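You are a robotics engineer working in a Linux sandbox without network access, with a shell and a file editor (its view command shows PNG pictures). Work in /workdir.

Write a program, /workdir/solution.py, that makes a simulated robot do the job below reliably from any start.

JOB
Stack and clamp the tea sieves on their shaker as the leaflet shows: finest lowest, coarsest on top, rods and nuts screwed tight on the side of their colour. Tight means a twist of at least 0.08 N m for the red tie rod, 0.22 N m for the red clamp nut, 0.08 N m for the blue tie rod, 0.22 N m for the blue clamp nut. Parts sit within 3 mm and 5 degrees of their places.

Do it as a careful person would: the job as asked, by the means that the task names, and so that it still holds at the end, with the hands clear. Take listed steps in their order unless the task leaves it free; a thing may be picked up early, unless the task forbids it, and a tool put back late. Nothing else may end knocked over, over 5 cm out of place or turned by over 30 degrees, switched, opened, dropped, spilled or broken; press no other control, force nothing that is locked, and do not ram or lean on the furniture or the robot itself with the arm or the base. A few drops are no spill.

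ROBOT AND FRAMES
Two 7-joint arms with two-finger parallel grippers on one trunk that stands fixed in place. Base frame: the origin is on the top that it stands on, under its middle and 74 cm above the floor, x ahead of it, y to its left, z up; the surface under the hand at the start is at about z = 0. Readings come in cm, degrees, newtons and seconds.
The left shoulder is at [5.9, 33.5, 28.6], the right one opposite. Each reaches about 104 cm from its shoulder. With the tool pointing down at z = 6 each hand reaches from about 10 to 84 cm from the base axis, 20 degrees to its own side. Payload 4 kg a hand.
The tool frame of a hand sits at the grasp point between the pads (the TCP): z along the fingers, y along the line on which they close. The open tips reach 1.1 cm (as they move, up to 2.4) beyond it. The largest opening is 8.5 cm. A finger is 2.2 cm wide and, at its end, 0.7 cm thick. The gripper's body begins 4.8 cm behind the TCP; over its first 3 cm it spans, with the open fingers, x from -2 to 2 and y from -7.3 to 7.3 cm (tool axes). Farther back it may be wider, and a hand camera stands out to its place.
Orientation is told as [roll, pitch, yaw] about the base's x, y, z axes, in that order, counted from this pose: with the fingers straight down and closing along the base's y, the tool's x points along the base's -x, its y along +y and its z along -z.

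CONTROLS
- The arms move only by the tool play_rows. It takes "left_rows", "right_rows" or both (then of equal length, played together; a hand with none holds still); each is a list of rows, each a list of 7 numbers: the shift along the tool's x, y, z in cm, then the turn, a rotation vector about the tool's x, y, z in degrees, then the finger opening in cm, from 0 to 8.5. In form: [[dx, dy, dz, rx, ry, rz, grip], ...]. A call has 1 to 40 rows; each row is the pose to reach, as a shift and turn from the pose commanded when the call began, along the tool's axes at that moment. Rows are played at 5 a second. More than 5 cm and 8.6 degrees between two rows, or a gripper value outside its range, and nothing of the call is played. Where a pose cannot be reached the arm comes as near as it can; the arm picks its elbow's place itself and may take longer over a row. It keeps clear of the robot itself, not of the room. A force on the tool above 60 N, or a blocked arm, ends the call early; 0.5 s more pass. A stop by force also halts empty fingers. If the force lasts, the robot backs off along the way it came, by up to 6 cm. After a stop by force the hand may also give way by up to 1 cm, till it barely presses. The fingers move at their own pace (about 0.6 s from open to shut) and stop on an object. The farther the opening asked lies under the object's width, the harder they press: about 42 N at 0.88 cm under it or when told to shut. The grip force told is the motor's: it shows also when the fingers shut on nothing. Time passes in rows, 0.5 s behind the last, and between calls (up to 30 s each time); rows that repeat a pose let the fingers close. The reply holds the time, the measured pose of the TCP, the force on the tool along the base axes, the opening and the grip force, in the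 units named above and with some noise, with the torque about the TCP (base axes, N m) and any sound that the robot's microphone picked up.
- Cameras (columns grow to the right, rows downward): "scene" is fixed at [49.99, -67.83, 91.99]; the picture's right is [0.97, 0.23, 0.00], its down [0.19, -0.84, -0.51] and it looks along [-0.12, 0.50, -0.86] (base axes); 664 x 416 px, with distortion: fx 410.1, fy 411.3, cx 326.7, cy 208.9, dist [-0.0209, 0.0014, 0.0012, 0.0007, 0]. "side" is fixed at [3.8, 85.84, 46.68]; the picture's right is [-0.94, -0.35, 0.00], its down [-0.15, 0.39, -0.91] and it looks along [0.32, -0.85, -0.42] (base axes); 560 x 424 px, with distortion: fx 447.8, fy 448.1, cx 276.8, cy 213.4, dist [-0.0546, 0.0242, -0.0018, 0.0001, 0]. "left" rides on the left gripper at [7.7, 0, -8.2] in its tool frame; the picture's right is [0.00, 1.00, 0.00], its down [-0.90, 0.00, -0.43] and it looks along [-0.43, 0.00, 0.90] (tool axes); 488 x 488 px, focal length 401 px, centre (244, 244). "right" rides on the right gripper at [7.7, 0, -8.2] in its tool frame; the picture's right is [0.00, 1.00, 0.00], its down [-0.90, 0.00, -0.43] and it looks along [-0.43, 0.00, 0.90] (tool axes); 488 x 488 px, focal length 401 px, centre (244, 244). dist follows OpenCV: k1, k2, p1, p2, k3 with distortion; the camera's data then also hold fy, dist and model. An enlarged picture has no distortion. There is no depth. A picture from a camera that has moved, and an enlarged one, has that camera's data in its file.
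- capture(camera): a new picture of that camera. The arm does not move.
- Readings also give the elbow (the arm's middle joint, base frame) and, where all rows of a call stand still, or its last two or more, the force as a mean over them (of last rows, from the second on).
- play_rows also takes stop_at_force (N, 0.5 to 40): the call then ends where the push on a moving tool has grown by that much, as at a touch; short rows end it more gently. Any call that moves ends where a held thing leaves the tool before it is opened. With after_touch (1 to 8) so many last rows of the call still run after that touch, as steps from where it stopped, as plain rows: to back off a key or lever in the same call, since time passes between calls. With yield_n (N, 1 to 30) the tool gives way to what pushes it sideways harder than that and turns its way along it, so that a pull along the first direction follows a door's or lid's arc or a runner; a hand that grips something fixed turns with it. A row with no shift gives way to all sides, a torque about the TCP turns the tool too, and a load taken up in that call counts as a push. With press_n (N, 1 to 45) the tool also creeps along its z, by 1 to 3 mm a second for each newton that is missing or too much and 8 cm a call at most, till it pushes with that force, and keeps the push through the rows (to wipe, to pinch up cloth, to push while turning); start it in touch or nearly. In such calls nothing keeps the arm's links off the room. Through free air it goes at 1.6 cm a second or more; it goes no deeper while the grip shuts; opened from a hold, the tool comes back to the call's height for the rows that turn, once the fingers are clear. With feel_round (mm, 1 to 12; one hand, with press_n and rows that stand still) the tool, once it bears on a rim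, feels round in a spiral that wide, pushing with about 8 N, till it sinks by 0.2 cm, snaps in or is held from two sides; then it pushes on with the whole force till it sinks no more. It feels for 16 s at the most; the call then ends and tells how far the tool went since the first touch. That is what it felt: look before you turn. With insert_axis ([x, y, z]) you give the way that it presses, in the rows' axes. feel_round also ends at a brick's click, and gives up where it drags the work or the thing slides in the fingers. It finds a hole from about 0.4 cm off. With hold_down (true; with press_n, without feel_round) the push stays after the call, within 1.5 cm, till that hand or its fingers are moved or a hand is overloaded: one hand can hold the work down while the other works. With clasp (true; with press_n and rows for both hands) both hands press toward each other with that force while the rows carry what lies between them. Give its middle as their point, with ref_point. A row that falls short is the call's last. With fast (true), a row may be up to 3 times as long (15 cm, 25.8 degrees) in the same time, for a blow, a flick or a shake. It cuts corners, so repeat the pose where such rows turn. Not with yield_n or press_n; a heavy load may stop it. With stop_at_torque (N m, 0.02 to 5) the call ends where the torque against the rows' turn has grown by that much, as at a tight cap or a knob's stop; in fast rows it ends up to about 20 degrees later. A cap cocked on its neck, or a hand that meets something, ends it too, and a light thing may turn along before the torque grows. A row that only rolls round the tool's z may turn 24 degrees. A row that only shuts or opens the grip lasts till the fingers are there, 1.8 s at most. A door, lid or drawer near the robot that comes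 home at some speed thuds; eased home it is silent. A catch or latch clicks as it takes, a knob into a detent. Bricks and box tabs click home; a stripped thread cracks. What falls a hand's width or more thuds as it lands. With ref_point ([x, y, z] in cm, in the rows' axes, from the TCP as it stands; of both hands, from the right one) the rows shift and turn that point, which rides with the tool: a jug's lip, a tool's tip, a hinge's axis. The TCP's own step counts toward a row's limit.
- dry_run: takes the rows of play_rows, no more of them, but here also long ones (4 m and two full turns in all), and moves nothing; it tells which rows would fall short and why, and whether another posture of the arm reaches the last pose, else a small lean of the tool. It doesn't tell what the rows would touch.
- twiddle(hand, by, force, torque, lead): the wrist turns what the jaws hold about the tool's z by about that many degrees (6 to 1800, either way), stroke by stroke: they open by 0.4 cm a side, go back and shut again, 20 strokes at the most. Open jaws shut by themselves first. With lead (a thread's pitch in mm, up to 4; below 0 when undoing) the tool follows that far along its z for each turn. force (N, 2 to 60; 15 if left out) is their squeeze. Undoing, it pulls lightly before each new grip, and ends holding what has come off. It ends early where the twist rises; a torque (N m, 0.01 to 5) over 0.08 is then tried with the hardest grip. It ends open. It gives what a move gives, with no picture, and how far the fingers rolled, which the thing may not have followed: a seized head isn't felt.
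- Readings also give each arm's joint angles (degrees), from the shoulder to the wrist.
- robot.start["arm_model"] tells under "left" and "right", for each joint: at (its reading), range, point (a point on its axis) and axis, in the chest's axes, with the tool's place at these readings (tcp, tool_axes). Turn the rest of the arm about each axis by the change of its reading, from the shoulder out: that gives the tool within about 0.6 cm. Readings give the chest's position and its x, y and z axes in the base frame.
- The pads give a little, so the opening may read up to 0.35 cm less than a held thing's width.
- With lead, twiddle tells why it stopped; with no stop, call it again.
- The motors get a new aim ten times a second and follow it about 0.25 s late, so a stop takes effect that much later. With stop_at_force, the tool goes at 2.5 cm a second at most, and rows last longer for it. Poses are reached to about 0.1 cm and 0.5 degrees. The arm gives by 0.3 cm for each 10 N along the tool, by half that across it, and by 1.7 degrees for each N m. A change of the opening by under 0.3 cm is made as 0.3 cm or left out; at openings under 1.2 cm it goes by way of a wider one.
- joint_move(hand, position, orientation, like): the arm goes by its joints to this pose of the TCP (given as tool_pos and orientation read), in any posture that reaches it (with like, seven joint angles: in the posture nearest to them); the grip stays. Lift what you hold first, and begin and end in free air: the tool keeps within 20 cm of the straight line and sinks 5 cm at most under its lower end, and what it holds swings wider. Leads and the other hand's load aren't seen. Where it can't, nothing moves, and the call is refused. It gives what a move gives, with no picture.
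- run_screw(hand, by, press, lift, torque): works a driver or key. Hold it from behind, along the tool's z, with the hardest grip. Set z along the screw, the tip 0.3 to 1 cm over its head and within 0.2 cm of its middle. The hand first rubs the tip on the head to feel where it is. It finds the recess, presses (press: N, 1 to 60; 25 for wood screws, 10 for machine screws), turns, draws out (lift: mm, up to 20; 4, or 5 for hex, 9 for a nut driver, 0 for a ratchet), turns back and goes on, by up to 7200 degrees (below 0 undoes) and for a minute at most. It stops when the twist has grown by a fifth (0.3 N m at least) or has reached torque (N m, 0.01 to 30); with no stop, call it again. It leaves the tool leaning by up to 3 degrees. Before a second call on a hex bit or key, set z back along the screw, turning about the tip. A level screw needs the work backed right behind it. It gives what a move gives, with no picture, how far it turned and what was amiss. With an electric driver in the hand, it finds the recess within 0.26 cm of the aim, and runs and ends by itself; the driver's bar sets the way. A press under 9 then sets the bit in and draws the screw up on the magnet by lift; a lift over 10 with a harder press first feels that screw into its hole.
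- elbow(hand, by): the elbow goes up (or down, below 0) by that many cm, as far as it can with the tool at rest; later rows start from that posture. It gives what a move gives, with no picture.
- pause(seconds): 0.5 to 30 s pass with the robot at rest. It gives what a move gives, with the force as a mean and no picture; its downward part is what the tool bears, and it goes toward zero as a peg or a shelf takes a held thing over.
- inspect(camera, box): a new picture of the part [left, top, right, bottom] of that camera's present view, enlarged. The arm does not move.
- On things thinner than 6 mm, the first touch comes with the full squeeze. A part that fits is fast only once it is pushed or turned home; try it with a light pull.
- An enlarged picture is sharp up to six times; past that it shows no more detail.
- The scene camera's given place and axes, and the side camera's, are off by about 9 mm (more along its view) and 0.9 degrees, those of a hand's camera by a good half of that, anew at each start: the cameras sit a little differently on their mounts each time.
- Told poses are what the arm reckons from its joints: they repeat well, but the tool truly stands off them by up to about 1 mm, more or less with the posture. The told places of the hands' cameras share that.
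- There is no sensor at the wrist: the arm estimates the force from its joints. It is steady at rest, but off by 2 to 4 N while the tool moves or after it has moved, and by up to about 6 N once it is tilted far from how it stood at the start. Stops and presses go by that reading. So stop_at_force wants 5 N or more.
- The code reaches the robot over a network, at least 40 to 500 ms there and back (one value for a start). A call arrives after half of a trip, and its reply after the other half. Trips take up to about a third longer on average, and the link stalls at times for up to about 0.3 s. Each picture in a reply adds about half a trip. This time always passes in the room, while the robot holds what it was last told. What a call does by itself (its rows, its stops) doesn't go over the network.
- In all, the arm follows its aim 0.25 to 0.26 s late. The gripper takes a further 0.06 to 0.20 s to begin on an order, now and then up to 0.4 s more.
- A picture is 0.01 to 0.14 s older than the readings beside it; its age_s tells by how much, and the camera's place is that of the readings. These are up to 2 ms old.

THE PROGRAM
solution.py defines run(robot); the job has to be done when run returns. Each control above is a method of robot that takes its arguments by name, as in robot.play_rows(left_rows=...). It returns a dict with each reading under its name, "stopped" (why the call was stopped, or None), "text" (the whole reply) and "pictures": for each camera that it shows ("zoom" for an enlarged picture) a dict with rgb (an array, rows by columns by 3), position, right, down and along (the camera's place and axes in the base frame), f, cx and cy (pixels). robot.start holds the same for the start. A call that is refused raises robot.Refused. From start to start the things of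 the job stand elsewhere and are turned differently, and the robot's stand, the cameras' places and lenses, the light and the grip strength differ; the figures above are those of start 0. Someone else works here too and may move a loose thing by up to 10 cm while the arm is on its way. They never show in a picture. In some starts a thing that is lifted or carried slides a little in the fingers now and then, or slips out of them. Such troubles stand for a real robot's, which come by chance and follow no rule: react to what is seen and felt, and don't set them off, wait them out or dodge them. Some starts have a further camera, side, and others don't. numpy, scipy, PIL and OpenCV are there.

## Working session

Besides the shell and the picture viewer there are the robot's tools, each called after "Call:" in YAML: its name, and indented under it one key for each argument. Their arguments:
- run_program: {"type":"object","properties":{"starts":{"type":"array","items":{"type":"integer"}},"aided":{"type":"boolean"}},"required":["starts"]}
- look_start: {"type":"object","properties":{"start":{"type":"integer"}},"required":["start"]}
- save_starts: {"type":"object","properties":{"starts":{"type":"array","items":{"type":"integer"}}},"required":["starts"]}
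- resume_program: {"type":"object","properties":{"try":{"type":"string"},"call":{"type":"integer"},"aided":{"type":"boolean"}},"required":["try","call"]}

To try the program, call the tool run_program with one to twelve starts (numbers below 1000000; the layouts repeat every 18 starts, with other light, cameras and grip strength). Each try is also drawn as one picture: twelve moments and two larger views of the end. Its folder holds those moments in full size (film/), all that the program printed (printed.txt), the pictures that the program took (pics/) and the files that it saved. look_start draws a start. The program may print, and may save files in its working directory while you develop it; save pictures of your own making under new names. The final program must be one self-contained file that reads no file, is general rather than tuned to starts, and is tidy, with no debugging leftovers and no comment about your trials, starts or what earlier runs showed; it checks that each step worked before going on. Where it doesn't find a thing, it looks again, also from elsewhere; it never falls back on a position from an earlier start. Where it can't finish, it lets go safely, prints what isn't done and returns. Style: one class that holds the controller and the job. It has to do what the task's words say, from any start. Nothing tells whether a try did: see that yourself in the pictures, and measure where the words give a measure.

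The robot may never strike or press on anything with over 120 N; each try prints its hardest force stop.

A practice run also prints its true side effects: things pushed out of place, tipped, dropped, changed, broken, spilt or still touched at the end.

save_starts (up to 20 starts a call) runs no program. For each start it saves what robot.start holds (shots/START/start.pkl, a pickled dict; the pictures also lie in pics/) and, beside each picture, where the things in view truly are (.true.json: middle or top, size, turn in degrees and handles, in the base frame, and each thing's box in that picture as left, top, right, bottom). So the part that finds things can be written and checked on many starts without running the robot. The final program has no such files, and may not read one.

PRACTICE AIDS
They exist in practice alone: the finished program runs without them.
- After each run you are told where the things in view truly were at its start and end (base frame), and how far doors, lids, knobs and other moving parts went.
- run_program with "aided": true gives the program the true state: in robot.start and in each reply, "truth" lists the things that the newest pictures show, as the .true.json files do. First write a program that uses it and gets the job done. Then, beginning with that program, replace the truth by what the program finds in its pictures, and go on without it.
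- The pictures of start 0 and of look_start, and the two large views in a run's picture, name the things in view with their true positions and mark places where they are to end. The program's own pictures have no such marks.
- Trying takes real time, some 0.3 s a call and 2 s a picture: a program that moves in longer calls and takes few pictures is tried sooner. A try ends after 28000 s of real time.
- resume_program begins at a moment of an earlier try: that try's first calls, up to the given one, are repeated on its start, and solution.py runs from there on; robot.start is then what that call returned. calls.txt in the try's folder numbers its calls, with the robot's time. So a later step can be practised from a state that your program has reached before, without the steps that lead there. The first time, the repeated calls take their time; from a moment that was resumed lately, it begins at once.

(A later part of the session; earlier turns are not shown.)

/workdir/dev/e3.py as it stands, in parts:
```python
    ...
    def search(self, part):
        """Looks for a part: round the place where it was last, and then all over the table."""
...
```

Call:
run_program:
  starts: [2,7,9,10,14,15]

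```text
start 2: the program ran to its end; ended at 475 s after 150 calls; force stops 0; side effects: none; picture: runs/017_start2/film.png
truly, at the start (base frame, cm): steel receiver pan middle [38.8, 23.0, 1.3], turned -106.0 degrees; purple test sieve middle [44.0, 46.9, 1.3], turned -100.0 degrees; blue test sieve middle [21.2, 33.8, 1.3], turned -177.0 degrees; green test sieve middle [20.4, 21.7, 1.3], turned 178.0 degrees; yellow test sieve middle [17.6, 6.0, 1.3], turned -74.0 degrees; orange test sieve middle [50.0, 13.7, 1.3], turned 15.0 degrees; red test sieve middle [35.6, 34.4, 1.3], turned -12.0 degrees; sieve lid middle [53.8, 33.5, 1.4], turned -140.0 degrees; clamp bar middle [50.7, -13.0, 0.6], turned -75.0 degrees; rubber buffer middle [8.5, -25.0, 0.6], turned -37.0 degrees; brass washer middle [28.9, -14.7, 2.0], turned -93.0 degrees; rubber buffer middle [43.2, -15.3, 0.6], turned -33.0 degrees; brass washer middle [28.5, -20.7, 2.0], turned -93.0 degrees; red tie rod middle [35.2, -27.1, 10.1], turned -93.0 degrees; blue tie rod middle [34.8, -33.1, 10.1], turned -93.0 degrees; red clamp nut middle [50.3, 4.3, 0.8], turned -127.0 degrees
truly, at the end (base frame, cm): steel receiver pan middle [38.8, 23.0, 1.3], turned -106.0 degrees; purple test sieve middle [44.0, 46.9, 1.3], turned -100.0 degrees; blue test sieve middle [21.2, 33.8, 1.3], turned -177.0 degrees; green test sieve middle [20.4, 21.7, 1.3], turned 178.0 degrees; yellow test sieve middle [17.6, 6.0, 1.3], turned -74.0 degrees; orange test sieve middle [50.0, 13.7, 1.3], turned 15.0 degrees; red test sieve middle [35.6, 34.4, 1.3], turned -12.0 degrees; sieve lid middle [53.8, 33.5, 1.4], turned -140.0 degrees; clamp bar middle [50.7, -13.0, 0.6], turned -75.0 degrees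; rubber buffer middle [8.5, -25.0, 0.6], turned -37.0 degrees; brass washer middle [28.9, -14.7, 2.0], turned -93.0 degrees; brass washer middle [28.5, -20.7, 2.0], turned -93.0 degrees; red tie rod middle [35.2, -27.1, 10.1], turned -93.0 degrees; blue tie rod middle [34.8, -33.1, 10.1], turned -93.0 degrees; red clamp nut middle [50.3, 4.3, 0.8], turned -127.0 degrees; blue clamp nut middle [50.2, -29.8, 0.8], turned 11.0 degrees

start 7: the program ran to its end; ended at 438 s after 139 calls; force stops 0; side effects: none; picture: runs/017_start7/film.png
truly, at the start (base frame, cm): steel receiver pan middle [50.1, 23.6, 1.3], turned 68.0 degrees; purple test sieve middle [17.1, 32.4, 1.3], turned -5.0 degrees; blue test sieve middle [18.7, 17.3, 1.3], turned 82.0 degrees; green test sieve middle [47.8, 74.5, 1.3], turned -137.0 degrees; yellow test sieve middle [22.9, 53.5, 1.3], turned -74.0 degrees; orange test sieve middle [38.1, 46.9, 1.3], turned 179.0 degrees; red test sieve middle [10.2, 66.4, 1.3], turned -73.0 degrees; sieve lid middle [56.4, 53.6, 1.4], turned -51.0 degrees; clamp bar middle [54.1, -3.4, 0.6], turned -4.0 degrees; rubber buffer middle [12.0, 8.2, 0.6], turned 160.0 degrees; brass washer middle [26.7, 6.2, 2.0], turned -88.0 degrees; rubber buffer middle [41.7, 8.2, 0.6], turned -178.0 degrees; brass washer middle [27.0, 0.2, 2.0], turned -88.0 degrees; red tie rod middle [34.2, -5.5, 10.1], turned -88.0 degrees; blue tie rod middle [34.5, -11.5, 10.1], turned -88.0 degrees; red clamp nut middle [49.5, -15.8, 0.8], turned -133.0 degrees
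truly, at the end (base frame, cm): steel receiver pan middle [50.1, 23.6, 1.3], turned 68.0 degrees; purple test sieve middle [17.1, 32.4, 1.3], turned -5.0 degrees; blue test sieve middle [18.7, 17.3, 1.3], turned 82.0 degrees; green test sieve middle [47.8, 74.5, 1.3], turned -137.0 degrees; yellow test sieve middle [22.9, 53.5, 1.3], turned -74.0 degrees; orange test sieve middle [38.1, 46.9, 1.3], turned 179.0 degrees; red test sieve middle [10.2, 66.4, 1.3], turned -73.0 degrees; sieve lid middle [56.4, 53.6, 1.4], turned -51.0 degrees; clamp bar middle [54.1, -3.4, 0.6], turned -4.0 degrees; rubber buffer middle [12.0, 8.2, 0.6], turned 160.0 degrees; brass washer middle [26.7, 6.2, 2.0], turned -88.0 degrees; rubber buffer middle [41.7, 8.2, 0.6], turned -178.0 degrees; brass washer middle [27.0, 0.2, 2.0], turned -88.0 degrees; red tie rod middle [34.2, -5.5, 10.1], turned -88.0 degrees; blue tie rod middle [34.5, -11.5, 10.1], turned -88.0 degrees; red clamp nut middle [49.5, -15.8, 0.8], turned -133.0 degrees

start 9: the program ran to its end; ended at 406 s after 134 calls; force stops 0; side effects: none; picture: runs/017_start9/film.png
truly, at the start (base frame, cm): steel receiver pan middle [47.9, 5.5, 1.3], turned -91.0 degrees; purple test sieve middle [33.5, 8.2, 1.3], turned -38.0 degrees; blue test sieve middle [15.0, -8.2, 1.3], turned -155.0 degrees; green test sieve middle [31.2, 27.7, 1.3], turned -108.0 degrees; yellow test sieve middle [20.9, 10.9, 1.3], turned -43.0 degrees; orange test sieve middle [46.0, -34.4, 1.3], turned 57.0 degrees; red test sieve middle [8.7, 17.4, 1.3], turned -2.0 degrees; sieve lid middle [54.9, 19.6, 1.4], turned -128.0 degrees; clamp bar middle [42.3, -54.8, 0.6], turned 116.0 degrees; rubber buffer middle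 [54.0, -41.3, 0.6], turned 94.0 degrees; brass washer middle [23.4, -34.4, 2.0], turned -101.0 degrees; rubber buffer middle [22.6, -23.5, 0.6], turned 36.0 degrees; brass washer middle [22.2, -40.3, 2.0], turned -101.0 degrees; red tie rod middle [28.0, -47.5, 10.1], turned -101.0 degrees; blue tie rod middle [26.9, -53.4, 10.1], turned -101.0 degrees; red clamp nut middle [15.4, -17.9, 0.8], turned -49.0 degrees
truly, at the end (base frame, cm): steel receiver pan middle [47.9, 5.5, 1.3], turned -91.0 degrees; purple test sieve middle [33.5, 8.2, 1.3], turned -38.0 degrees; blue test sieve middle [15.0, -8.2, 1.3], turned -155.0 degrees; green test sieve middle [31.2, 27.7, 1.3], turned -108.0 degrees; yellow test sieve middle [20.9, 10.9, 1.3], turned -43.0 degrees; orange test sieve middle [46.0, -34.4, 1.3], turned 57.0 degrees; red test sieve middle [8.7, 17.4, 1.3], turned -2.0 degrees; sieve lid middle [54.9, 19.6, 1.4], turned -128.0 degrees; clamp bar middle [42.3, -54.8, 0.6], turned 116.0 degrees; rubber buffer middle [54.0, -41.3, 0.6], turned 94.0 degrees; brass washer middle [23.4, -34.4, 2.0], turned -101.0 degrees; rubber buffer middle [22.6, -23.5, 0.6], turned 36.0 degrees; brass washer middle [22.2, -40.3, 2.0], turned -101.0 degrees; red tie rod middle [28.0, -47.5, 10.1], turned -101.0 degrees; blue tie rod middle [26.9, -53.4, 10.1], turned -101.0 degrees; red clamp nut middle [15.4, -17.9, 0.8], turned -49.0 degrees

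start 10: the program ran to its end; ended at 438 s after 141 calls; force stops 0; side effects: none; picture: runs/017_start10/film.png
truly, at the start (base frame, cm): steel receiver pan middle [39.5, 32.0, 1.3], turned -79.0 degrees; purple test sieve middle [36.7, 46.0, 1.3], turned -81.0 degrees; blue test sieve middle [18.5, 31.0, 1.3], turned 5.0 degrees; green test sieve middle [40.6, 59.3, 1.3], turned -55.0 degrees; yellow test sieve middle [23.8, 44.4, 1.3], turned -50.0 degrees; orange test sieve middle [14.3, 19.4, 1.3], turned -27.0 degrees; red test sieve middle [13.2, 56.6, 1.3], turned 165.0 degrees; sieve lid middle [56.7, 48.3, 1.4], turned 8.0 degrees; clamp bar middle [20.4, -28.5, 0.6], turned -177.0 degrees; rubber buffer middle [26.3, -2.4, 1.6], turned 34.0 degrees; brass washer middle [17.2, -2.0, 2.0], turned -85.0 degrees; rubber buffer middle [46.8, -0.6, 0.6], turned -156.0 degrees; brass washer middle [17.7, -8.0, 2.0], turned -85.0 degrees; red tie rod middle [25.3, -13.3, 10.1], turned -85.0 degrees; blue tie rod middle [25.8, -19.3, 10.1], turned -85.0 degrees; red clamp nut middle [13.6, 9.9, 0.8], turned -66.0 degrees
truly, at the end (base frame, cm): steel receiver pan middle [39.5, 32.0, 1.3], turned -79.0 degrees; purple test sieve middle [36.7, 46.0, 1.3], turned -81.0 degrees; blue test sieve middle [27.5, 31.0, 1.3], turned 7.0 degrees; green test sieve middle [40.6, 59.3, 1.3], turned -55.0 degrees; yellow test sieve middle [23.8, 44.4, 1.3], turned -50.0 degrees; orange test sieve middle [14.3, 19.4, 1.3], turned -27.0 degrees; red test sieve middle [13.2, 56.6, 1.3], turned 165.0 degrees; sieve lid middle [56.7, 48.3, 1.4], turned 8.0 degrees; clamp bar middle [20.4, -28.5, 0.6], turned -177.0 degrees; rubber buffer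 middle [26.3, -2.4, 1.6], turned 34.0 degrees; brass washer middle [17.2, -2.0, 2.0], turned -85.0 degrees; rubber buffer middle [46.8, -0.6, 0.6], turned -156.0 degrees; brass washer middle [17.7, -8.0, 2.0], turned -85.0 degrees; red tie rod middle [25.3, -13.3, 10.1], turned -85.0 degrees; blue tie rod middle [25.8, -19.3, 10.1], turned -85.0 degrees; red clamp nut middle [13.6, 9.9, 0.8], turned -66.0 degrees

start 14: the program ran to its end; ended at 391 s after 127 calls; force stops 0; side effects: none; picture: runs/017_start14/film.png
truly, at the start (base frame, cm): steel receiver pan middle [50.8, -4.6, 1.3], turned 114.0 degrees; purple test sieve middle [24.5, 30.8, 1.3], turned 100.0 degrees; blue test sieve middle [17.3, -11.7, 1.3], turned -121.0 degrees; green test sieve middle [39.9, 31.2, 1.3], turned 7.0 degrees; yellow test sieve middle [15.1, 7.6, 1.3], turned 10.0 degrees; orange test sieve middle [33.3, 6.1, 1.3], turned -34.0 degrees; red test sieve middle [27.5, 18.5, 1.3], turned -97.0 degrees; sieve lid middle [51.5, 14.2, 1.4], turned -51.0 degrees; clamp bar middle [48.1, -22.5, 0.6], turned 78.0 degrees; rubber buffer middle [14.1, -59.6, 0.6], turned -124.0 degrees; brass washer middle [26.5, -33.5, 2.0], turned -90.0 degrees; rubber buffer middle [41.7, -37.1, 0.6], turned -130.0 degrees; brass washer middle [26.5, -39.5, 2.0], turned -90.0 degrees; red tie rod middle [33.5, -45.5, 10.1], turned -90.0 degrees; blue tie rod middle [33.5, -51.5, 10.1], turned -90.0 degrees; red clamp nut middle [52.7, -35.5, 0.8], turned -98.0 degrees
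truly, at the end (base frame, cm): steel receiver pan middle [50.8, -4.6, 1.3], turned 114.0 degrees; purple test sieve middle [24.5, 30.8, 1.3], turned 100.0 degrees; blue test sieve middle [17.3, -11.7, 1.3], turned -121.0 degrees; green test sieve middle [39.9, 31.2, 1.3], turned 7.0 degrees; yellow test sieve middle [15.1, 7.6, 1.3], turned 10.0 degrees; orange test sieve middle [33.3, 6.1, 1.3], turned -34.0 degrees; red test sieve middle [27.5, 18.5, 1.3], turned -97.0 degrees; sieve lid middle [51.5, 14.2, 1.4], turned -51.0 degrees; clamp bar middle [48.1, -22.5, 0.6], turned 78.0 degrees; rubber buffer middle [14.1, -59.6, 0.6], turned -124.0 degrees; brass washer middle [26.5, -33.5, 2.0], turned -90.0 degrees; rubber buffer middle [41.7, -37.1, 0.6], turned -130.0 degrees; brass washer middle [26.5, -39.5, 2.0], turned -90.0 degrees; red tie rod middle [33.5, -45.5, 10.1], turned -90.0 degrees; blue tie rod middle [33.5, -51.5, 10.1], turned -90.0 degrees; red clamp nut middle [52.7, -35.5, 0.8], turned -98.0 degrees

start 15: the program ran to its end; ended at 409 s after 135 calls; force stops 0; side effects: none; picture: runs/017_start15/film.png
truly, at the start (base frame, cm): steel receiver pan middle [46.8, 8.6, 1.3], turned -87.0 degrees; purple test sieve middle [31.8, 14.4, 1.3], turned -62.0 degrees; blue test sieve middle [12.9, -4.7, 1.3], turned 95.0 degrees; green test sieve middle [35.7, 27.1, 1.3], turned 147.0 degrees; yellow test sieve middle [11.3, 15.9, 1.3], turned -131.0 degrees; orange test sieve middle [32.8, 3.0, 1.3], turned -48.0 degrees; red test sieve middle [20.5, 29.3, 1.3], turned -170.0 degrees; sieve lid middle [57.3, 22.6, 1.4], turned 97.0 degrees; clamp bar middle [45.0, -42.0, 0.6], turned -87.0 degrees; rubber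 buffer middle [39.7, -48.0, 0.6], turned 24.0 degrees; brass washer middle [22.4, -36.8, 2.0], turned -83.0 degrees; rubber buffer middle [52.9, -50.2, 0.6], turned 174.0 degrees; brass washer middle [23.1, -42.8, 2.0], turned -83.0 degrees; red tie rod middle [30.8, -47.9, 10.1], turned -83.0 degrees; blue tie rod middle [31.5, -53.8, 10.1], turned -83.0 degrees; red clamp nut middle [38.6, -36.8, 0.8], turned -17.0 degrees
truly, at the end (base frame, cm): steel receiver pan middle [51.6, 14.8, 1.3], turned -90.0 degrees; purple test sieve middle [31.8, 14.4, 1.3], turned -62.0 degrees; blue test sieve middle [12.9, -4.7, 1.3], turned 95.0 degrees; green test sieve middle [35.7, 27.1, 1.3], turned 147.0 degrees; yellow test sieve middle [11.3, 15.9, 1.3], turned -131.0 degrees; orange test sieve middle [32.8, 3.0, 1.3], turned -48.0 degrees; red test sieve middle [20.5, 29.3, 1.3], turned -170.0 degrees; sieve lid middle [57.3, 22.6, 1.4], turned 97.0 degrees; clamp bar middle [45.0, -42.0, 0.6], turned -87.0 degrees; rubber buffer middle [39.7, -48.0, 0.6], turned 24.0 degrees; brass washer middle [22.4, -36.8, 2.0], turned -83.0 degrees; rubber buffer middle [52.9, -50.2, 0.6], turned 174.0 degrees; brass washer middle [23.1, -42.8, 2.0], turned -83.0 degrees; red tie rod middle [30.8, -47.9, 10.1], turned -83.0 degrees; blue tie rod middle [31.5, -53.8, 10.1], turned -83.0 degrees; red clamp nut middle [38.6, -36.8, 0.8], turned -17.0 degrees
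```

```bash
cd /workdir && for s in 2 7 9 10 14 15; do echo "== $s"; grep -v "=====\|plan_grasp\|solve_mount" runs/017_start$s/log.txt | cut -c1-900; python3 - <<E
import re,numpy as np
J=np.array([[float(x) for x in re.search(r'\[(.*?)\]',l).group(1).split(',')] for l in open('runs/017_start$s/joints.txt')])
print(abs(J).max(0))
E
done
```

```text
== 2
    35 joint_move left [-50.5, 0.7, -25.5, 88.9, 0.3, 90.6, 0.0] -> [-50.4, 0.9, -25.5, 88.7, 0.4, 90.8, 0.0] 2.2 s
    89 joint_move right [-66.7, 1.5, -42.1, 88.2, 0.8, 90.7, -0.6] -> [-49.0, 1.0, -24.2, 88.7, 0.5, 90.8, -0.3] 3.0 s
   108 joint_move right [-50.3, 0.7, -25.3, 88.4, 0.3, 91.1, -0.2] -> [-50.3, 0.8, -25.3, 88.8, 0.4, 90.6, -0.1] 2.2 s
   124 joint_move right [-46.5, 0.3, -20.7, 89.4, -0.3, 90.2, 0.7] -> [-46.1, 0.8, -21.1, 88.8, 0.3, 90.7, 0.0] 2.0 s
   141 joint_move right [-43.7, 0.9, -18.5, 88.9, -0.1, 90.5, 0.4] -> [-43.6, 0.4, -18.5, 89.1, 0.2, 90.4, 0.4] 2.0 s
   156 joint_move left [-45.5, 0.4, -20.5, 88.9, 0.3, 90.5, 0.1] -> [-45.5, 0.4, -20.5, 89.1, 0.3, 90.3, 0.1] 2.0 s
   171 joint_move left [-41.9, 0.7, -16.4, 89.0, -0.1, 90.5, 0.7] -> [-41.8, 0.7, -16.5, 88.9, -0.1, 90.7, 0.5] 1.8 s
   198 stock [0, 1, 2, 3, 4, 5, 6, 7] red_tie_rod:[ 35.  -27.1   1. ]0.91 blue_tie_rod:[ 34.7 -33.    1. ]0.73 receiver_pan:[38.6 22.9  0.1]0.48 purple_sieve:[44.  46.8  0.1]0.68 blue_sieve:[21.3 33.7 -0. ]0.66 green_sieve:[20.2 21.4  0. ]0.53 yellow_sieve:[17.6  6.   0.1]0.69 orange_sieve:[50.1 13.8  0. ]0.71 red_sieve:[35.6 34.4  0. ]0.65 lid:[53.7 33.4 -0. ]0.91 clamp_bar:[ 50.8 -13.2   0. ]0.94 buffer_of_the_red_rod:[ 43.  -15.3  -0. ]0.92 buffer_of_the_blue_rod:[  8.3 -24.9  -0. ]0.91 washer_of_the_red_rod:[ 28.8 -20.5   1.8]0.84 washer_of_the_blue_rod:[ 28.7 -14.7   1.8]0.73 nut_of_the_red_rod:[50.3  4.3  0.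 ]0.95 nut_of_the_blue_rod:[ 50.4 -29.8   0. ]0.83
   221 joint_move left [-4.0, -0.3, 21.6, 89.9, 0.0, 90.6, 0.5] -> [-3.8, -0.5, 21.4, 89.9, 0.0, 90.8, 0.3] 1.8 s
   288 joint_move left [4.4, -1.2, 29.2, 90.8, 0.5, 90.1, -0.5] -> [4.4, -1.1, 29.2, 90.4, 0.5, 90.4, -0.3] 2.3 s
   359 joint_move left [30.7, -2.1, 54.3, 91.0, 1.8, 90.3, -1.3] -> [-9.6, -0.4, 15.4, 89.9, 0.2, 90.6, 0.0] 3.3 s
   412 joint_move left [-8.9, -0.5, 16.0, 89.7, 0.3, 90.7, -0.1] -> [-8.9, -0.5, 16.0, 90.0, 0.3, 90.5, -0.1] 1.5 s
   438 joint_move right [0.3, -1.4, 25.2, 90.7, 0.6, 90.2, -0.5] -> [0.2, -0.8, 25.3, 90.2, 0.3, 90.6, 0.2] 2.0 s
   457 joint_move left [5.0, -0.8, 29.6, 90.2, 0.7, 90.6, -0.5] -> [4.8, -1.0, 29.8, 90.3, 0.3, 90.6, -0.1] 2.3 s
   475 joint_move right [0.4, -0.3, 25.6, 89.8, 0.0, 90.8, 0.3] -> [0.4, -0.6, 25.6, 90.0, 0.2, 90.8, 0.4] 2.0 s
Not done: red tie rod, blue tie rod, receiver pan, purple sieve, blue sieve, green sieve, yellow sieve, orange sieve, red sieve, lid, clamp bar, buffer of the red rod, buffer of the blue rod, washer of the red rod, washer of the blue rod, nut of the red rod, nut of the blue rod
   475 end; calls 150 pictures 20
[ 91.1  54.   65.5 138.9  45.2 101.1 170. ]
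== 7
    13 joint_move right [6.9, -0.9, 31.5, 90.2, 0.7, 90.7, -0.3] -> [6.9, -0.9, 31.5, 90.2, 0.8, 90.6, -0.2] 2.6 s
    46 joint_move left [69.8, -15.3, 76.4, 90.9, 15.0, 92.8, -18.2] -> [-13.6, -0.3, 11.7, 89.7, -0.1, 90.7, 0.3] 5.1 s
   132 joint_move right [-5.9, -0.8, 19.4, 89.9, 0.2, 90.7, 0.6] -> [-5.8, -0.7, 19.3, 90.0, 0.2, 90.5, 0.1] 1.8 s
   166 stock [0, 1, 2, 3, 4, 5, 6, 7] red_tie_rod:[34.1 -5.5  1. ]0.94 blue_tie_rod:[ 34.6 -11.4   1. ]0.70 receiver_pan:[50.1 23.7  0. ]0.85 purple_sieve:[17.2 32.6  0. ]0.75 blue_sieve:[18.6 17.5 -0. ]0.64 green_sieve:[47.9 74.5  0. ]0.64 yellow_sieve:[22.9 53.6  0. ]0.87 orange_sieve:[38.3 47.   0. ]0.76 red_sieve:[10.4 66.6  0. ]0.66 lid:[56.5 53.6 -0. ]0.91 clamp_bar:[54.1 -3.6 -0. ]0.83 buffer_of_the_red_rod:[12.1  8.2  0. ]0.91 buffer_of_the_blue_rod:[41.8  8.1 -0. ]0.85 washer_of_the_red_rod:[26.7  6.3  1.8]0.91 washer_of_the_blue_rod:[27.   0.3  1.8]0.74 nut_of_the_red_rod:[ 49.6 -15.6   0. ]0.90 nut_of_the_blue_rod:[ 14.6 -11.7   0. ]0.69
   200 joint_move left [17.4, -1.3, 42.3, 90.5, 0.7, 90.6, -0.3] -> [-5.2, -0.6, 19.9, 90.0, 0.2, 90.6, 0.1] 3.1 s
   223 joint_move right [-5.4, -0.4, 19.8, 89.5, 0.3, 91.2, -0.1] -> [-5.5, -0.6, 19.8, 90.0, 0.0, 90.5, 0.0] 1.9 s
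   303 joint_move left [12.7, -1.4, 37.4, 90.3, 0.7, 90.7, -0.2] -> [12.9, -1.4, 37.1, 90.6, 1.2, 90.5, -0.7] 2.8 s
   375 joint_move left [13.8, -0.9, 38.7, 90.2, 0.5, 90.8, 0.1] -> [14.0, -1.5, 38.5, 90.7, 1.0, 90.3, -0.3] 2.9 s
   400 joint_move right [-3.8, -0.6, 21.3, 89.8, 0.4, 90.9, 0.3] -> [-3.7, -0.6, 21.1, 90.1, 0.4, 90.6, 0.0] 2.0 s
   438 joint_move left [10.3, -1.2, 34.9, 90.6, 0.7, 90.4, -0.4] -> [10.3, -1.2, 34.8, 90.5, 0.8, 90.5, -0.4] 2.7 s
Not done: red tie rod, blue tie rod, receiver pan, purple sieve, blue sieve, green sieve, yellow sieve, orange sieve, red sieve, lid, clamp bar, buffer of the red rod, buffer of the blue rod, washer of the red rod, washer of the blue rod, nut of the red rod, nut of the blue rod
   438 end; calls 139 pictures 20
[ 90.5  59.3  76.4 139.4  40.5 109.8 143.9]
== 9
    14 joint_move right [44.4, -3.2, 66.8, 90.7, 3.0, 90.8, -2.6] -> [2.7, -1.2, 27.5, 90.4, 0.5, 90.3, -0.1] 3.9 s
   123 stock [0, 1, 2, 3, 4, 5, 6, 7] red_tie_rod:[ 27.9 -47.3   0.9]0.85 blue_tie_rod:[ 26.7 -53.3   1. ]0.84 receiver_pan:[48.   5.4  0.1]0.62 purple_sieve:[33.4  8.3  0. ]0.64 blue_sieve:[15.2 -8.1  0. ]0.61 green_sieve:[31.1 27.7  0.1]0.70 yellow_sieve:[20.9 10.9  0.1]0.88 orange_sieve:[ 46.1 -34.3   0. ]0.76 red_sieve:[ 8.8 17.5  0.1]0.63 lid:[54.8 19.6 -0. ]0.91 clamp_bar:[ 42.3 -54.7   0. ]0.91 buffer_of_the_red_rod:[ 22.3 -23.5  -0. ]0.95 buffer_of_the_blue_rod:[ 53.7 -41.4   0. ]0.91 washer_of_the_red_rod:[ 23.4 -34.2   1.8]0.75 washer_of_the_blue_rod:[ 22.3 -40.1   1.8]0.74 nut_of_the_red_rod:[ 15.6 -17.6   0. ]0.95 nut_of_the_blue_rod:[ 52.1 -53.2  -0. ]0.85
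   151 joint_move left [5.4, -0.7, 30.5, 90.2, 0.3, 90.6, 0.2] -> [5.4, -0.9, 30.5, 90.2, 0.4, 90.7, 0.2] 2.2 s
   226 joint_move left [15.7, -1.5, 40.3, 90.4, 1.0, 90.6, -0.2] -> [15.9, -1.6, 40.2, 90.7, 1.1, 90.4, -0.5] 2.8 s
   290 joint_move left [17.6, -0.8, 42.4, 89.9, 0.6, 90.9, 0.0] -> [17.6, -1.2, 42.2, 90.4, 0.9, 90.8, -0.2] 2.9 s
   331 joint_move left [0.7, -1.0, 25.6, 90.3, 0.4, 90.7, -0.3] -> [0.6, -0.7, 25.7, 90.0, 0.3, 90.6, -0.1] 2.0 s
   392 joint_move left [-1.1, -0.7, 24.0, 90.1, 0.3, 90.6, 0.1] -> [-1.1, -0.8, 24.0, 90.1, 0.3, 90.6, 0.1] 1.8 s
Not done: red tie rod, blue tie rod, receiver pan, purple sieve, blue sieve, green sieve, yellow sieve, orange sieve, red sieve, lid, clamp bar, buffer of the red rod, buffer of the blue rod, washer of the red rod, washer of the blue rod, nut of the red rod, nut of the blue rod
   406 end; calls 134 pictures 20
[116.8  65.9  68.1 139.5  34.7 100.8 142.5]
== 10
    13 joint_move right [4.7, -0.9, 29.2, 90.2, 0.7, 90.6, -0.6] -> [4.7, -0.9, 29.3, 90.1, 0.7, 90.6, -0.3] 2.3 s
    43 joint_move left [46.5, -4.0, 68.4, 90.7, 3.4, 91.0, -2.9] -> [-8.3, -0.6, 16.5, 90.0, 0.4, 90.5, -0.4] 4.0 s
    52 joint_move left [-8.7, -0.3, 16.5, 89.5, -0.2, 91.0, 0.2] -> [-8.8, -0.4, 16.6, 89.8, -0.1, 90.7, 0.5] 1.6 s
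   120 joint_move right [-9.4, -0.4, 15.9, 89.5, 0.0, 90.9, 0.5] -> [-9.3, -0.5, 15.9, 90.0, 0.1, 90.4, 0.0] 1.5 s
   150 stock [0, 1, 2, 3, 4, 5, 6, 7] red_tie_rod:[ 25.3 -13.4   1. ]0.91 blue_tie_rod:[ 26.  -19.4   1. ]0.80 receiver_pan:[39.5 31.9  0.1]0.91 purple_sieve:[36.7 46.   0.1]0.83 blue_sieve:[18.5 31.   0. ]0.84 green_sieve:[40.6 59.2  0.1]0.91 yellow_sieve:[23.8 44.3  0.1]0.85 orange_sieve:[14.3 19.3  0. ]0.92 red_sieve:[13.4 56.5  0. ]0.62 lid:[56.6 48.3 -0. ]0.91 clamp_bar:[ 20.6 -28.5   0. ]0.95 buffer_of_the_red_rod:[46.8 -0.6 -0. ]0.95 buffer_of_the_blue_rod:[26.3 -2.4  1. ]0.95 washer_of_the_red_rod:[17.3 -2.1  1.8]0.74 washer_of_the_blue_rod:[17.9 -8.1  1.8]0.68 nut_of_the_red_rod:[13.6  9.8  0. ]0.94 nut_of_the_blue_rod:[ 44.9 -27.7   0. ]0.87
   186 joint_move left [28.1, -2.1, 51.7, 90.5, 1.6, 90.8, -1.1] -> [-7.7, -0.7, 17.3, 90.0, 0.3, 90.5, 0.2] 3.2 s
   204 joint_move right [-9.4, -0.7, 16.1, 90.2, -0.1, 90.5, 0.4] -> [-9.4, -0.6, 16.1, 90.1, -0.1, 90.5, 0.3] 1.5 s
   229 joint_move left [3.0, -0.6, 28.4, 89.9, 0.1, 90.7, 0.4] -> [3.2, -0.9, 28.2, 90.1, 0.3, 90.7, 0.1] 2.2 s
   284 joint_move left [8.1, -1.2, 32.9, 90.1, 0.5, 90.8, -0.3] -> [8.1, -1.2, 32.9, 90.5, 0.5, 90.4, -0.2] 2.5 s
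   319 joint_move left [6.1, -0.7, 31.1, 89.7, 0.4, 91.0, 0.2] -> [6.1, -0.9, 31.1, 90.2, 0.4, 90.6, 0.1] 2.3 s
   403 joint_move left [3.6, -0.6, 28.4, 89.8, 0.3, 90.8, 0.3] -> [3.5, -0.9, 28.5, 90.2, 0.5, 90.6, -0.1] 2.2 s
Not done: red tie rod, blue tie rod, receiver pan, purple sieve, blue sieve, green sieve, yellow sieve, orange sieve, red sieve, lid, clamp bar, buffer of the red rod, buffer of the blue rod, washer of the red rod, washer of the blue rod, nut of the red rod, nut of the blue rod
   438 end; calls 141 pictures 20
[ 79.4  60.9  77.8 139.7  33.3 101.4 143.2]
== 14
    13 joint_move right [53.3, -5.8, 72.9, 91.1, 5.4, 90.8, -5.6] -> [6.8, -1.2, 31.6, 90.5, 0.6, 90.4, -0.4] 4.3 s
   129 stock [0, 1, 2, 3, 4, 5, 6, 7] red_tie_rod:[ 33.6 -45.4   1. ]0.90 blue_tie_rod:[ 33.5 -51.3   1. ]0.90 receiver_pan:[50.7 -4.4  0. ]0.89 purple_sieve:[24.3 30.9  0.1]0.74 blue_sieve:[ 17.3 -11.5  -0. ]0.73 green_sieve:[39.8 31.3  0.1]0.89 yellow_sieve:[15.1  7.7  0.1]0.74 orange_sieve:[33.3  6.2  0. ]0.83 red_sieve:[27.5 18.6  0.1]0.72 lid:[51.5 14.3 -0.1]0.91 clamp_bar:[ 48.1 -22.4  -0. ]0.91 buffer_of_the_red_rod:[ 41.5 -37.1   0. ]0.95 buffer_of_the_blue_rod:[ 13.9 -59.4   0. ]0.94 washer_of_the_red_rod:[ 26.6 -33.3   1.8]0.92 washer_of_the_blue_rod:[ 26.5 -39.3   1.8]0.74 nut_of_the_red_rod:[ 52.8 -35.3   0. ]0.90 nut_of_the_blue_rod:[  8.8 -41.9   0. ]0.90
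   158 joint_move left [11.9, -1.3, 36.4, 90.2, 1.0, 90.7, -0.3] -> [12.0, -1.5, 36.3, 90.6, 1.1, 90.3, -0.5] 2.7 s
   245 joint_move left [5.3, -0.8, 30.2, 90.1, 0.5, 90.6, 0.0] -> [5.3, -1.0, 30.1, 90.3, 0.6, 90.6, -0.1] 2.3 s
   305 joint_move left [3.6, -0.9, 28.7, 90.0, 0.5, 90.7, 0.1] -> [3.7, -1.0, 28.5, 90.3, 0.6, 90.5, -0.1] 2.2 s
   391 joint_move right [-8.8, -0.8, 16.4, 89.9, 0.2, 90.6, 0.2] -> [-8.8, -0.8, 16.4, 90.2, 0.2, 90.4, 0.1] 1.6 s
Not done: red tie rod, blue tie rod, receiver pan, purple sieve, blue sieve, green sieve, yellow sieve, orange sieve, red sieve, lid, clamp bar, buffer of the red rod, buffer of the blue rod, washer of the red rod, washer of the blue rod, nut of the red rod, nut of the blue rod
   391 end; calls 127 pictures 20
[ 72.8  64.2  93.  139.2  36.4 101.4 142. ]
== 15
    12 joint_move right [21.9, -1.6, 46.5, 90.6, 1.0, 90.6, -0.5] -> [6.7, -1.0, 31.4, 90.4, 0.6, 90.5, -0.3] 3.1 s
   125 stock [0, 1, 2, 3, 4, 5, 6, 7] red_tie_rod:[ 30.8 -47.8   1. ]0.89 blue_tie_rod:[ 31.5 -53.8   1. ]0.89 receiver_pan:[46.7  8.7  0.1]0.86 purple_sieve:[31.8 14.3  0.1]0.86 blue_sieve:[12.9 -4.8  0. ]0.69 green_sieve:[35.7 27.1  0. ]0.83 yellow_sieve:[11.3 15.7  0. ]0.92 orange_sieve:[32.7  3.2  0.1]0.88 red_sieve:[20.7 29.3  0. ]0.84 lid:[57.4 22.7 -0. ]0.91 clamp_bar:[ 44.9 -41.9   0. ]0.94 buffer_of_the_red_rod:[ 39.6 -47.8   0. ]0.94 buffer_of_the_blue_rod:[ 52.9 -50.1  -0. ]0.89 washer_of_the_red_rod:[ 23.2 -42.7   1.8]0.69 washer_of_the_blue_rod:[ 22.4 -36.7   1.8]0.68 nut_of_the_red_rod:[ 38.5 -36.7   0. ]0.93 nut_of_the_blue_rod:[ 20.2 -15.8   0. ]0.93
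   152 joint_move left [1.7, -0.6, 26.9, 90.2, 0.3, 90.6, 0.3] -> [1.7, -0.6, 26.9, 90.0, 0.3, 90.7, 0.3] 2.1 s
   227 joint_move left [5.3, -1.2, 30.4, 90.9, 0.4, 90.1, 0.1] -> [5.3, -1.0, 30.3, 90.3, 0.4, 90.5, 0.1] 2.3 s
   270 joint_move left [1.9, -1.1, 26.6, 90.1, 0.6, 90.7, -0.4] -> [1.9, -1.0, 26.7, 90.4, 0.5, 90.3, -0.2] 2.1 s
   316 joint_move left [-1.8, -0.5, 24.0, 90.3, -0.4, 90.3, 1.1] -> [-1.6, -0.5, 23.7, 89.9, 0.1, 90.7, 0.2] 2.0 s
   409 joint_move left [-10.0, -0.4, 15.1, 89.9, 0.1, 90.6, 0.0] -> [-10.0, -0.4, 15.1, 89.9, 0.1, 90.6, 0.0] 1.4 s
Not done: red tie rod, blue tie rod, receiver pan, purple sieve, blue sieve, green sieve, yellow sieve, orange sieve, red sieve, lid, clamp bar, buffer of the red rod, buffer of the blue rod, washer of the red rod, washer of the blue rod, nut of the red rod, nut of the blue rod
   409 end; calls 135 pictures 20
[ 72.4  61.5  62.  137.6  30.3 100.7 154.2]
```

```bash
cd /workdir && head -60 runs/017_start2/joints.txt
```

```text
1 play_ l [-12.1, 10.4, -26.7, 79.1, 4.7, 91.5, 166.0] [43. 27. 40.]
2 play_ r [17.0, 9.8, -19.0, 79.3, 3.1, 91.3, 144.1] [ 38. -13.  40.]
3 play_ r [-13.8, -0.2, 11.3, 89.5, 0.1, 90.8, 0.2] [ 34. -46.  40.]
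4 play_ l [-17.0, -34.3, -25.4, 99.3, -31.5, 99.3, 50.2] [16. 11. 46.]
7 play_ l [-47.2, -16.9, -44.8, 90.9, -19.9, 82.6, 23.2] [38. 20. 46.]
10 play_ l [-63.2, -11.4, -27.3, 91.3, -9.1, 79.4, 10.4] [37. 47. 45.]
13 play_ l [-52.4, 4.1, -30.3, 75.6, 2.4, 100.5, 59.7] [36. 47. 46.]
16 play_ l [-50.5, 0.7, -25.5, 88.9, 0.3, 90.6, 0.0] [34. 46. 40.]
17 joint l [-50.4, 0.9, -25.5, 88.7, 0.4, 90.8, 0.0] [34. 46. 40.]
18 play_ r [23.9, -26.2, -16.6, 99.6, -15.2, 87.1, 22.9] [ 16. -11.  45.]
21 play_ r [6.7, -10.6, -10.9, 91.6, -3.8, 78.6, 4.5] [ 38. -20.  46.]
24 play_ r [-11.6, -11.2, 10.0, 92.2, 3.3, 78.7, -3.5] [ 37. -47.  45.]
27 play_ r [-9.4, 2.6, 17.2, 76.5, -0.9, 101.1, 63.4] [ 36. -47.  46.]
30 play_ r [50.0, 29.7, -10.2, 68.5, 5.1, 82.5, -116.6] [35. 10. 30.]
33 play_ r [45.8, 31.3, -10.8, 91.2, 6.5, 57.9, -115.6] [35.  5. 17.]
36 play_ r [29.4, 36.6, -38.5, 90.2, 24.9, 61.9, -20.9] [35.  6. 17.]
39 play_ r [17.7, 47.9, -65.5, 89.6, 45.2, 72.4, 72.6] [35.  5. 17.]
40 play_ r [-66.7, 1.5, -42.1, 88.2, 0.8, 90.7, -0.6] [ 35. -46.  40.]
41 joint r [-49.0, 1.0, -24.2, 88.7, 0.5, 90.8, -0.3] [ 35. -46.  40.]
42 play_ r [21.7, 42.6, -54.9, 89.9, 37.4, 67.4, 78.6] [35.  6. 17.]
45 play_ r [12.9, 32.2, -62.8, 81.8, 28.6, 82.9, 87.8] [35.  2. 30.]
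46 play_ r [-50.3, 0.7, -25.3, 88.4, 0.3, 91.1, -0.2] [ 34. -46.  40.]
47 joint r [-50.3, 0.8, -25.3, 88.8, 0.4, 90.6, -0.1] [ 35. -46.  40.]
48 play_ r [14.2, 31.7, -60.9, 81.2, 27.5, 83.2, 88.7] [35.  2. 30.]
51 play_ r [-46.5, 0.3, -20.7, 89.4, -0.3, 90.2, 0.7] [ 34. -46.  40.]
52 joint r [-46.1, 0.8, -21.1, 88.8, 0.3, 90.7, 0.0] [ 35. -46.  40.]
53 play_ r [24.6, 32.6, -50.7, 75.2, 25.1, 83.8, -20.7] [35.  5. 30.]
56 play_ r [-43.7, 0.9, -18.5, 88.9, -0.1, 90.5, 0.4] [ 35. -46.  40.]
57 joint r [-43.6, 0.4, -18.5, 89.1, 0.2, 90.4, 0.4] [ 34. -46.  40.]
58 play_ l [-5.1, 18.4, -59.6, 95.9, 16.5, 75.0, 97.0] [35.  9. 30.]
59 play_ l [-45.5, 0.4, -20.5, 88.9, 0.3, 90.5, 0.1] [34. 46. 40.]
60 joint l [-45.5, 0.4, -20.5, 89.1, 0.3, 90.3, 0.1] [34. 46. 40.]
61 play_ l [-2.6, 17.2, -55.7, 95.3, 14.7, 75.3, 98.8] [35.  9. 30.]
64 play_ l [-41.9, 0.7, -16.4, 89.0, -0.1, 90.5, 0.7] [34. 46. 40.]
65 joint l [-41.8, 0.7, -16.5, 88.9, -0.1, 90.7, 0.5] [34. 46. 40.]
66 play_ l [9.7, 31.1, -50.1, 106.0, 28.5, 56.7, 82.0] [35.  5. 17.]
69 play_ l [28.6, 23.5, -21.3, 106.6, 10.5, 51.9, -9.9] [34.  5. 17.]
72 play_ l [48.7, 21.6, 5.7, 107.3, -2.6, 51.3, -107.6] [34.  5. 17.]
75 play_ l [52.1, 16.9, 5.2, 87.5, -1.5, 75.5, -112.0] [34.  1. 30.]
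78 play_ l [35.1, 13.9, -12.2, 92.3, 3.3, 74.1, -3.5] [34.  5. 30.]
81 play_ l [-4.0, -0.3, 21.6, 89.9, 0.0, 90.6, 0.5] [35. 46. 40.]
82 joint l [-3.8, -0.5, 21.4, 89.9, 0.0, 90.8, 0.3] [34. 46. 40.]
83 play_ r [-23.7, 1.6, -35.3, 109.7, 0.7, 69.1, 33.0] [ 35. -27.  28.]
84 play_ r [-22.0, 5.3, -35.5, 115.6, 3.3, 60.2, 29.8] [ 35. -27.  24.]
85 play_ r [37.6, 37.6, -40.8, 66.8, 24.0, 83.9, -17.0] [34. 12. 28.]
86 play_ r [-30.2, 0.3, -29.8, 111.0, 0.0, 69.0, 45.5] [ 35. -33.  28.]
87 play_ r [-28.4, 3.8, -30.3, 116.9, 2.6, 60.3, 41.9] [ 35. -33.  24.]
88 play_ r [16.8, 22.3, -43.7, 90.1, 15.9, 73.8, -15.5] [34. -2. 28.]
89 play_ r [-34.9, 0.3, -9.1, 89.1, -0.3, 90.7, 0.8] [ 34. -46.  40.]
90 play_ l [16.5, 16.7, -1.3, 119.3, 1.6, 43.6, 26.2] [39. 23. 15.]
91 play_ l [16.6, 27.9, -1.2, 124.7, 2.0, 27.5, 25.6] [38. 23.  7.]
92 play_ l [39.1, 14.6, -6.7, 94.8, 2.0, 70.7, -1.8] [35.  5. 28.]
93 play_ l [-5.0, 24.4, 21.1, 108.3, -11.6, 49.8, 14.0] [44. 47. 15.]
94 play_ l [-7.6, 33.3, 17.4, 113.7, -16.4, 35.1, 17.4] [44. 47.  7.]
95 play_ l [41.2, 14.1, -4.6, 95.5, 1.5, 70.3, -1.4] [34.  5. 28.]
96 play_ l [13.2, 15.4, 18.1, 128.9, -3.8, 56.0, 7.7] [25. 34. 15.]
97 play_ l [9.2, 26.7, 14.9, 138.9, -9.1, 35.0, 13.7] [23. 34.  7.]
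98 play_ l [42.3, 14.4, -3.1, 95.1, 1.1, 70.8, -0.9] [34.  5. 28.]
99 play_ l [4.4, -1.2, 29.2, 90.8, 0.5, 90.1, -0.5] [34. 46. 40.]
100 joint l [4.4, -1.1, 29.2, 90.4, 0.5, 90.4, -0.3] [34. 46. 40.]
```

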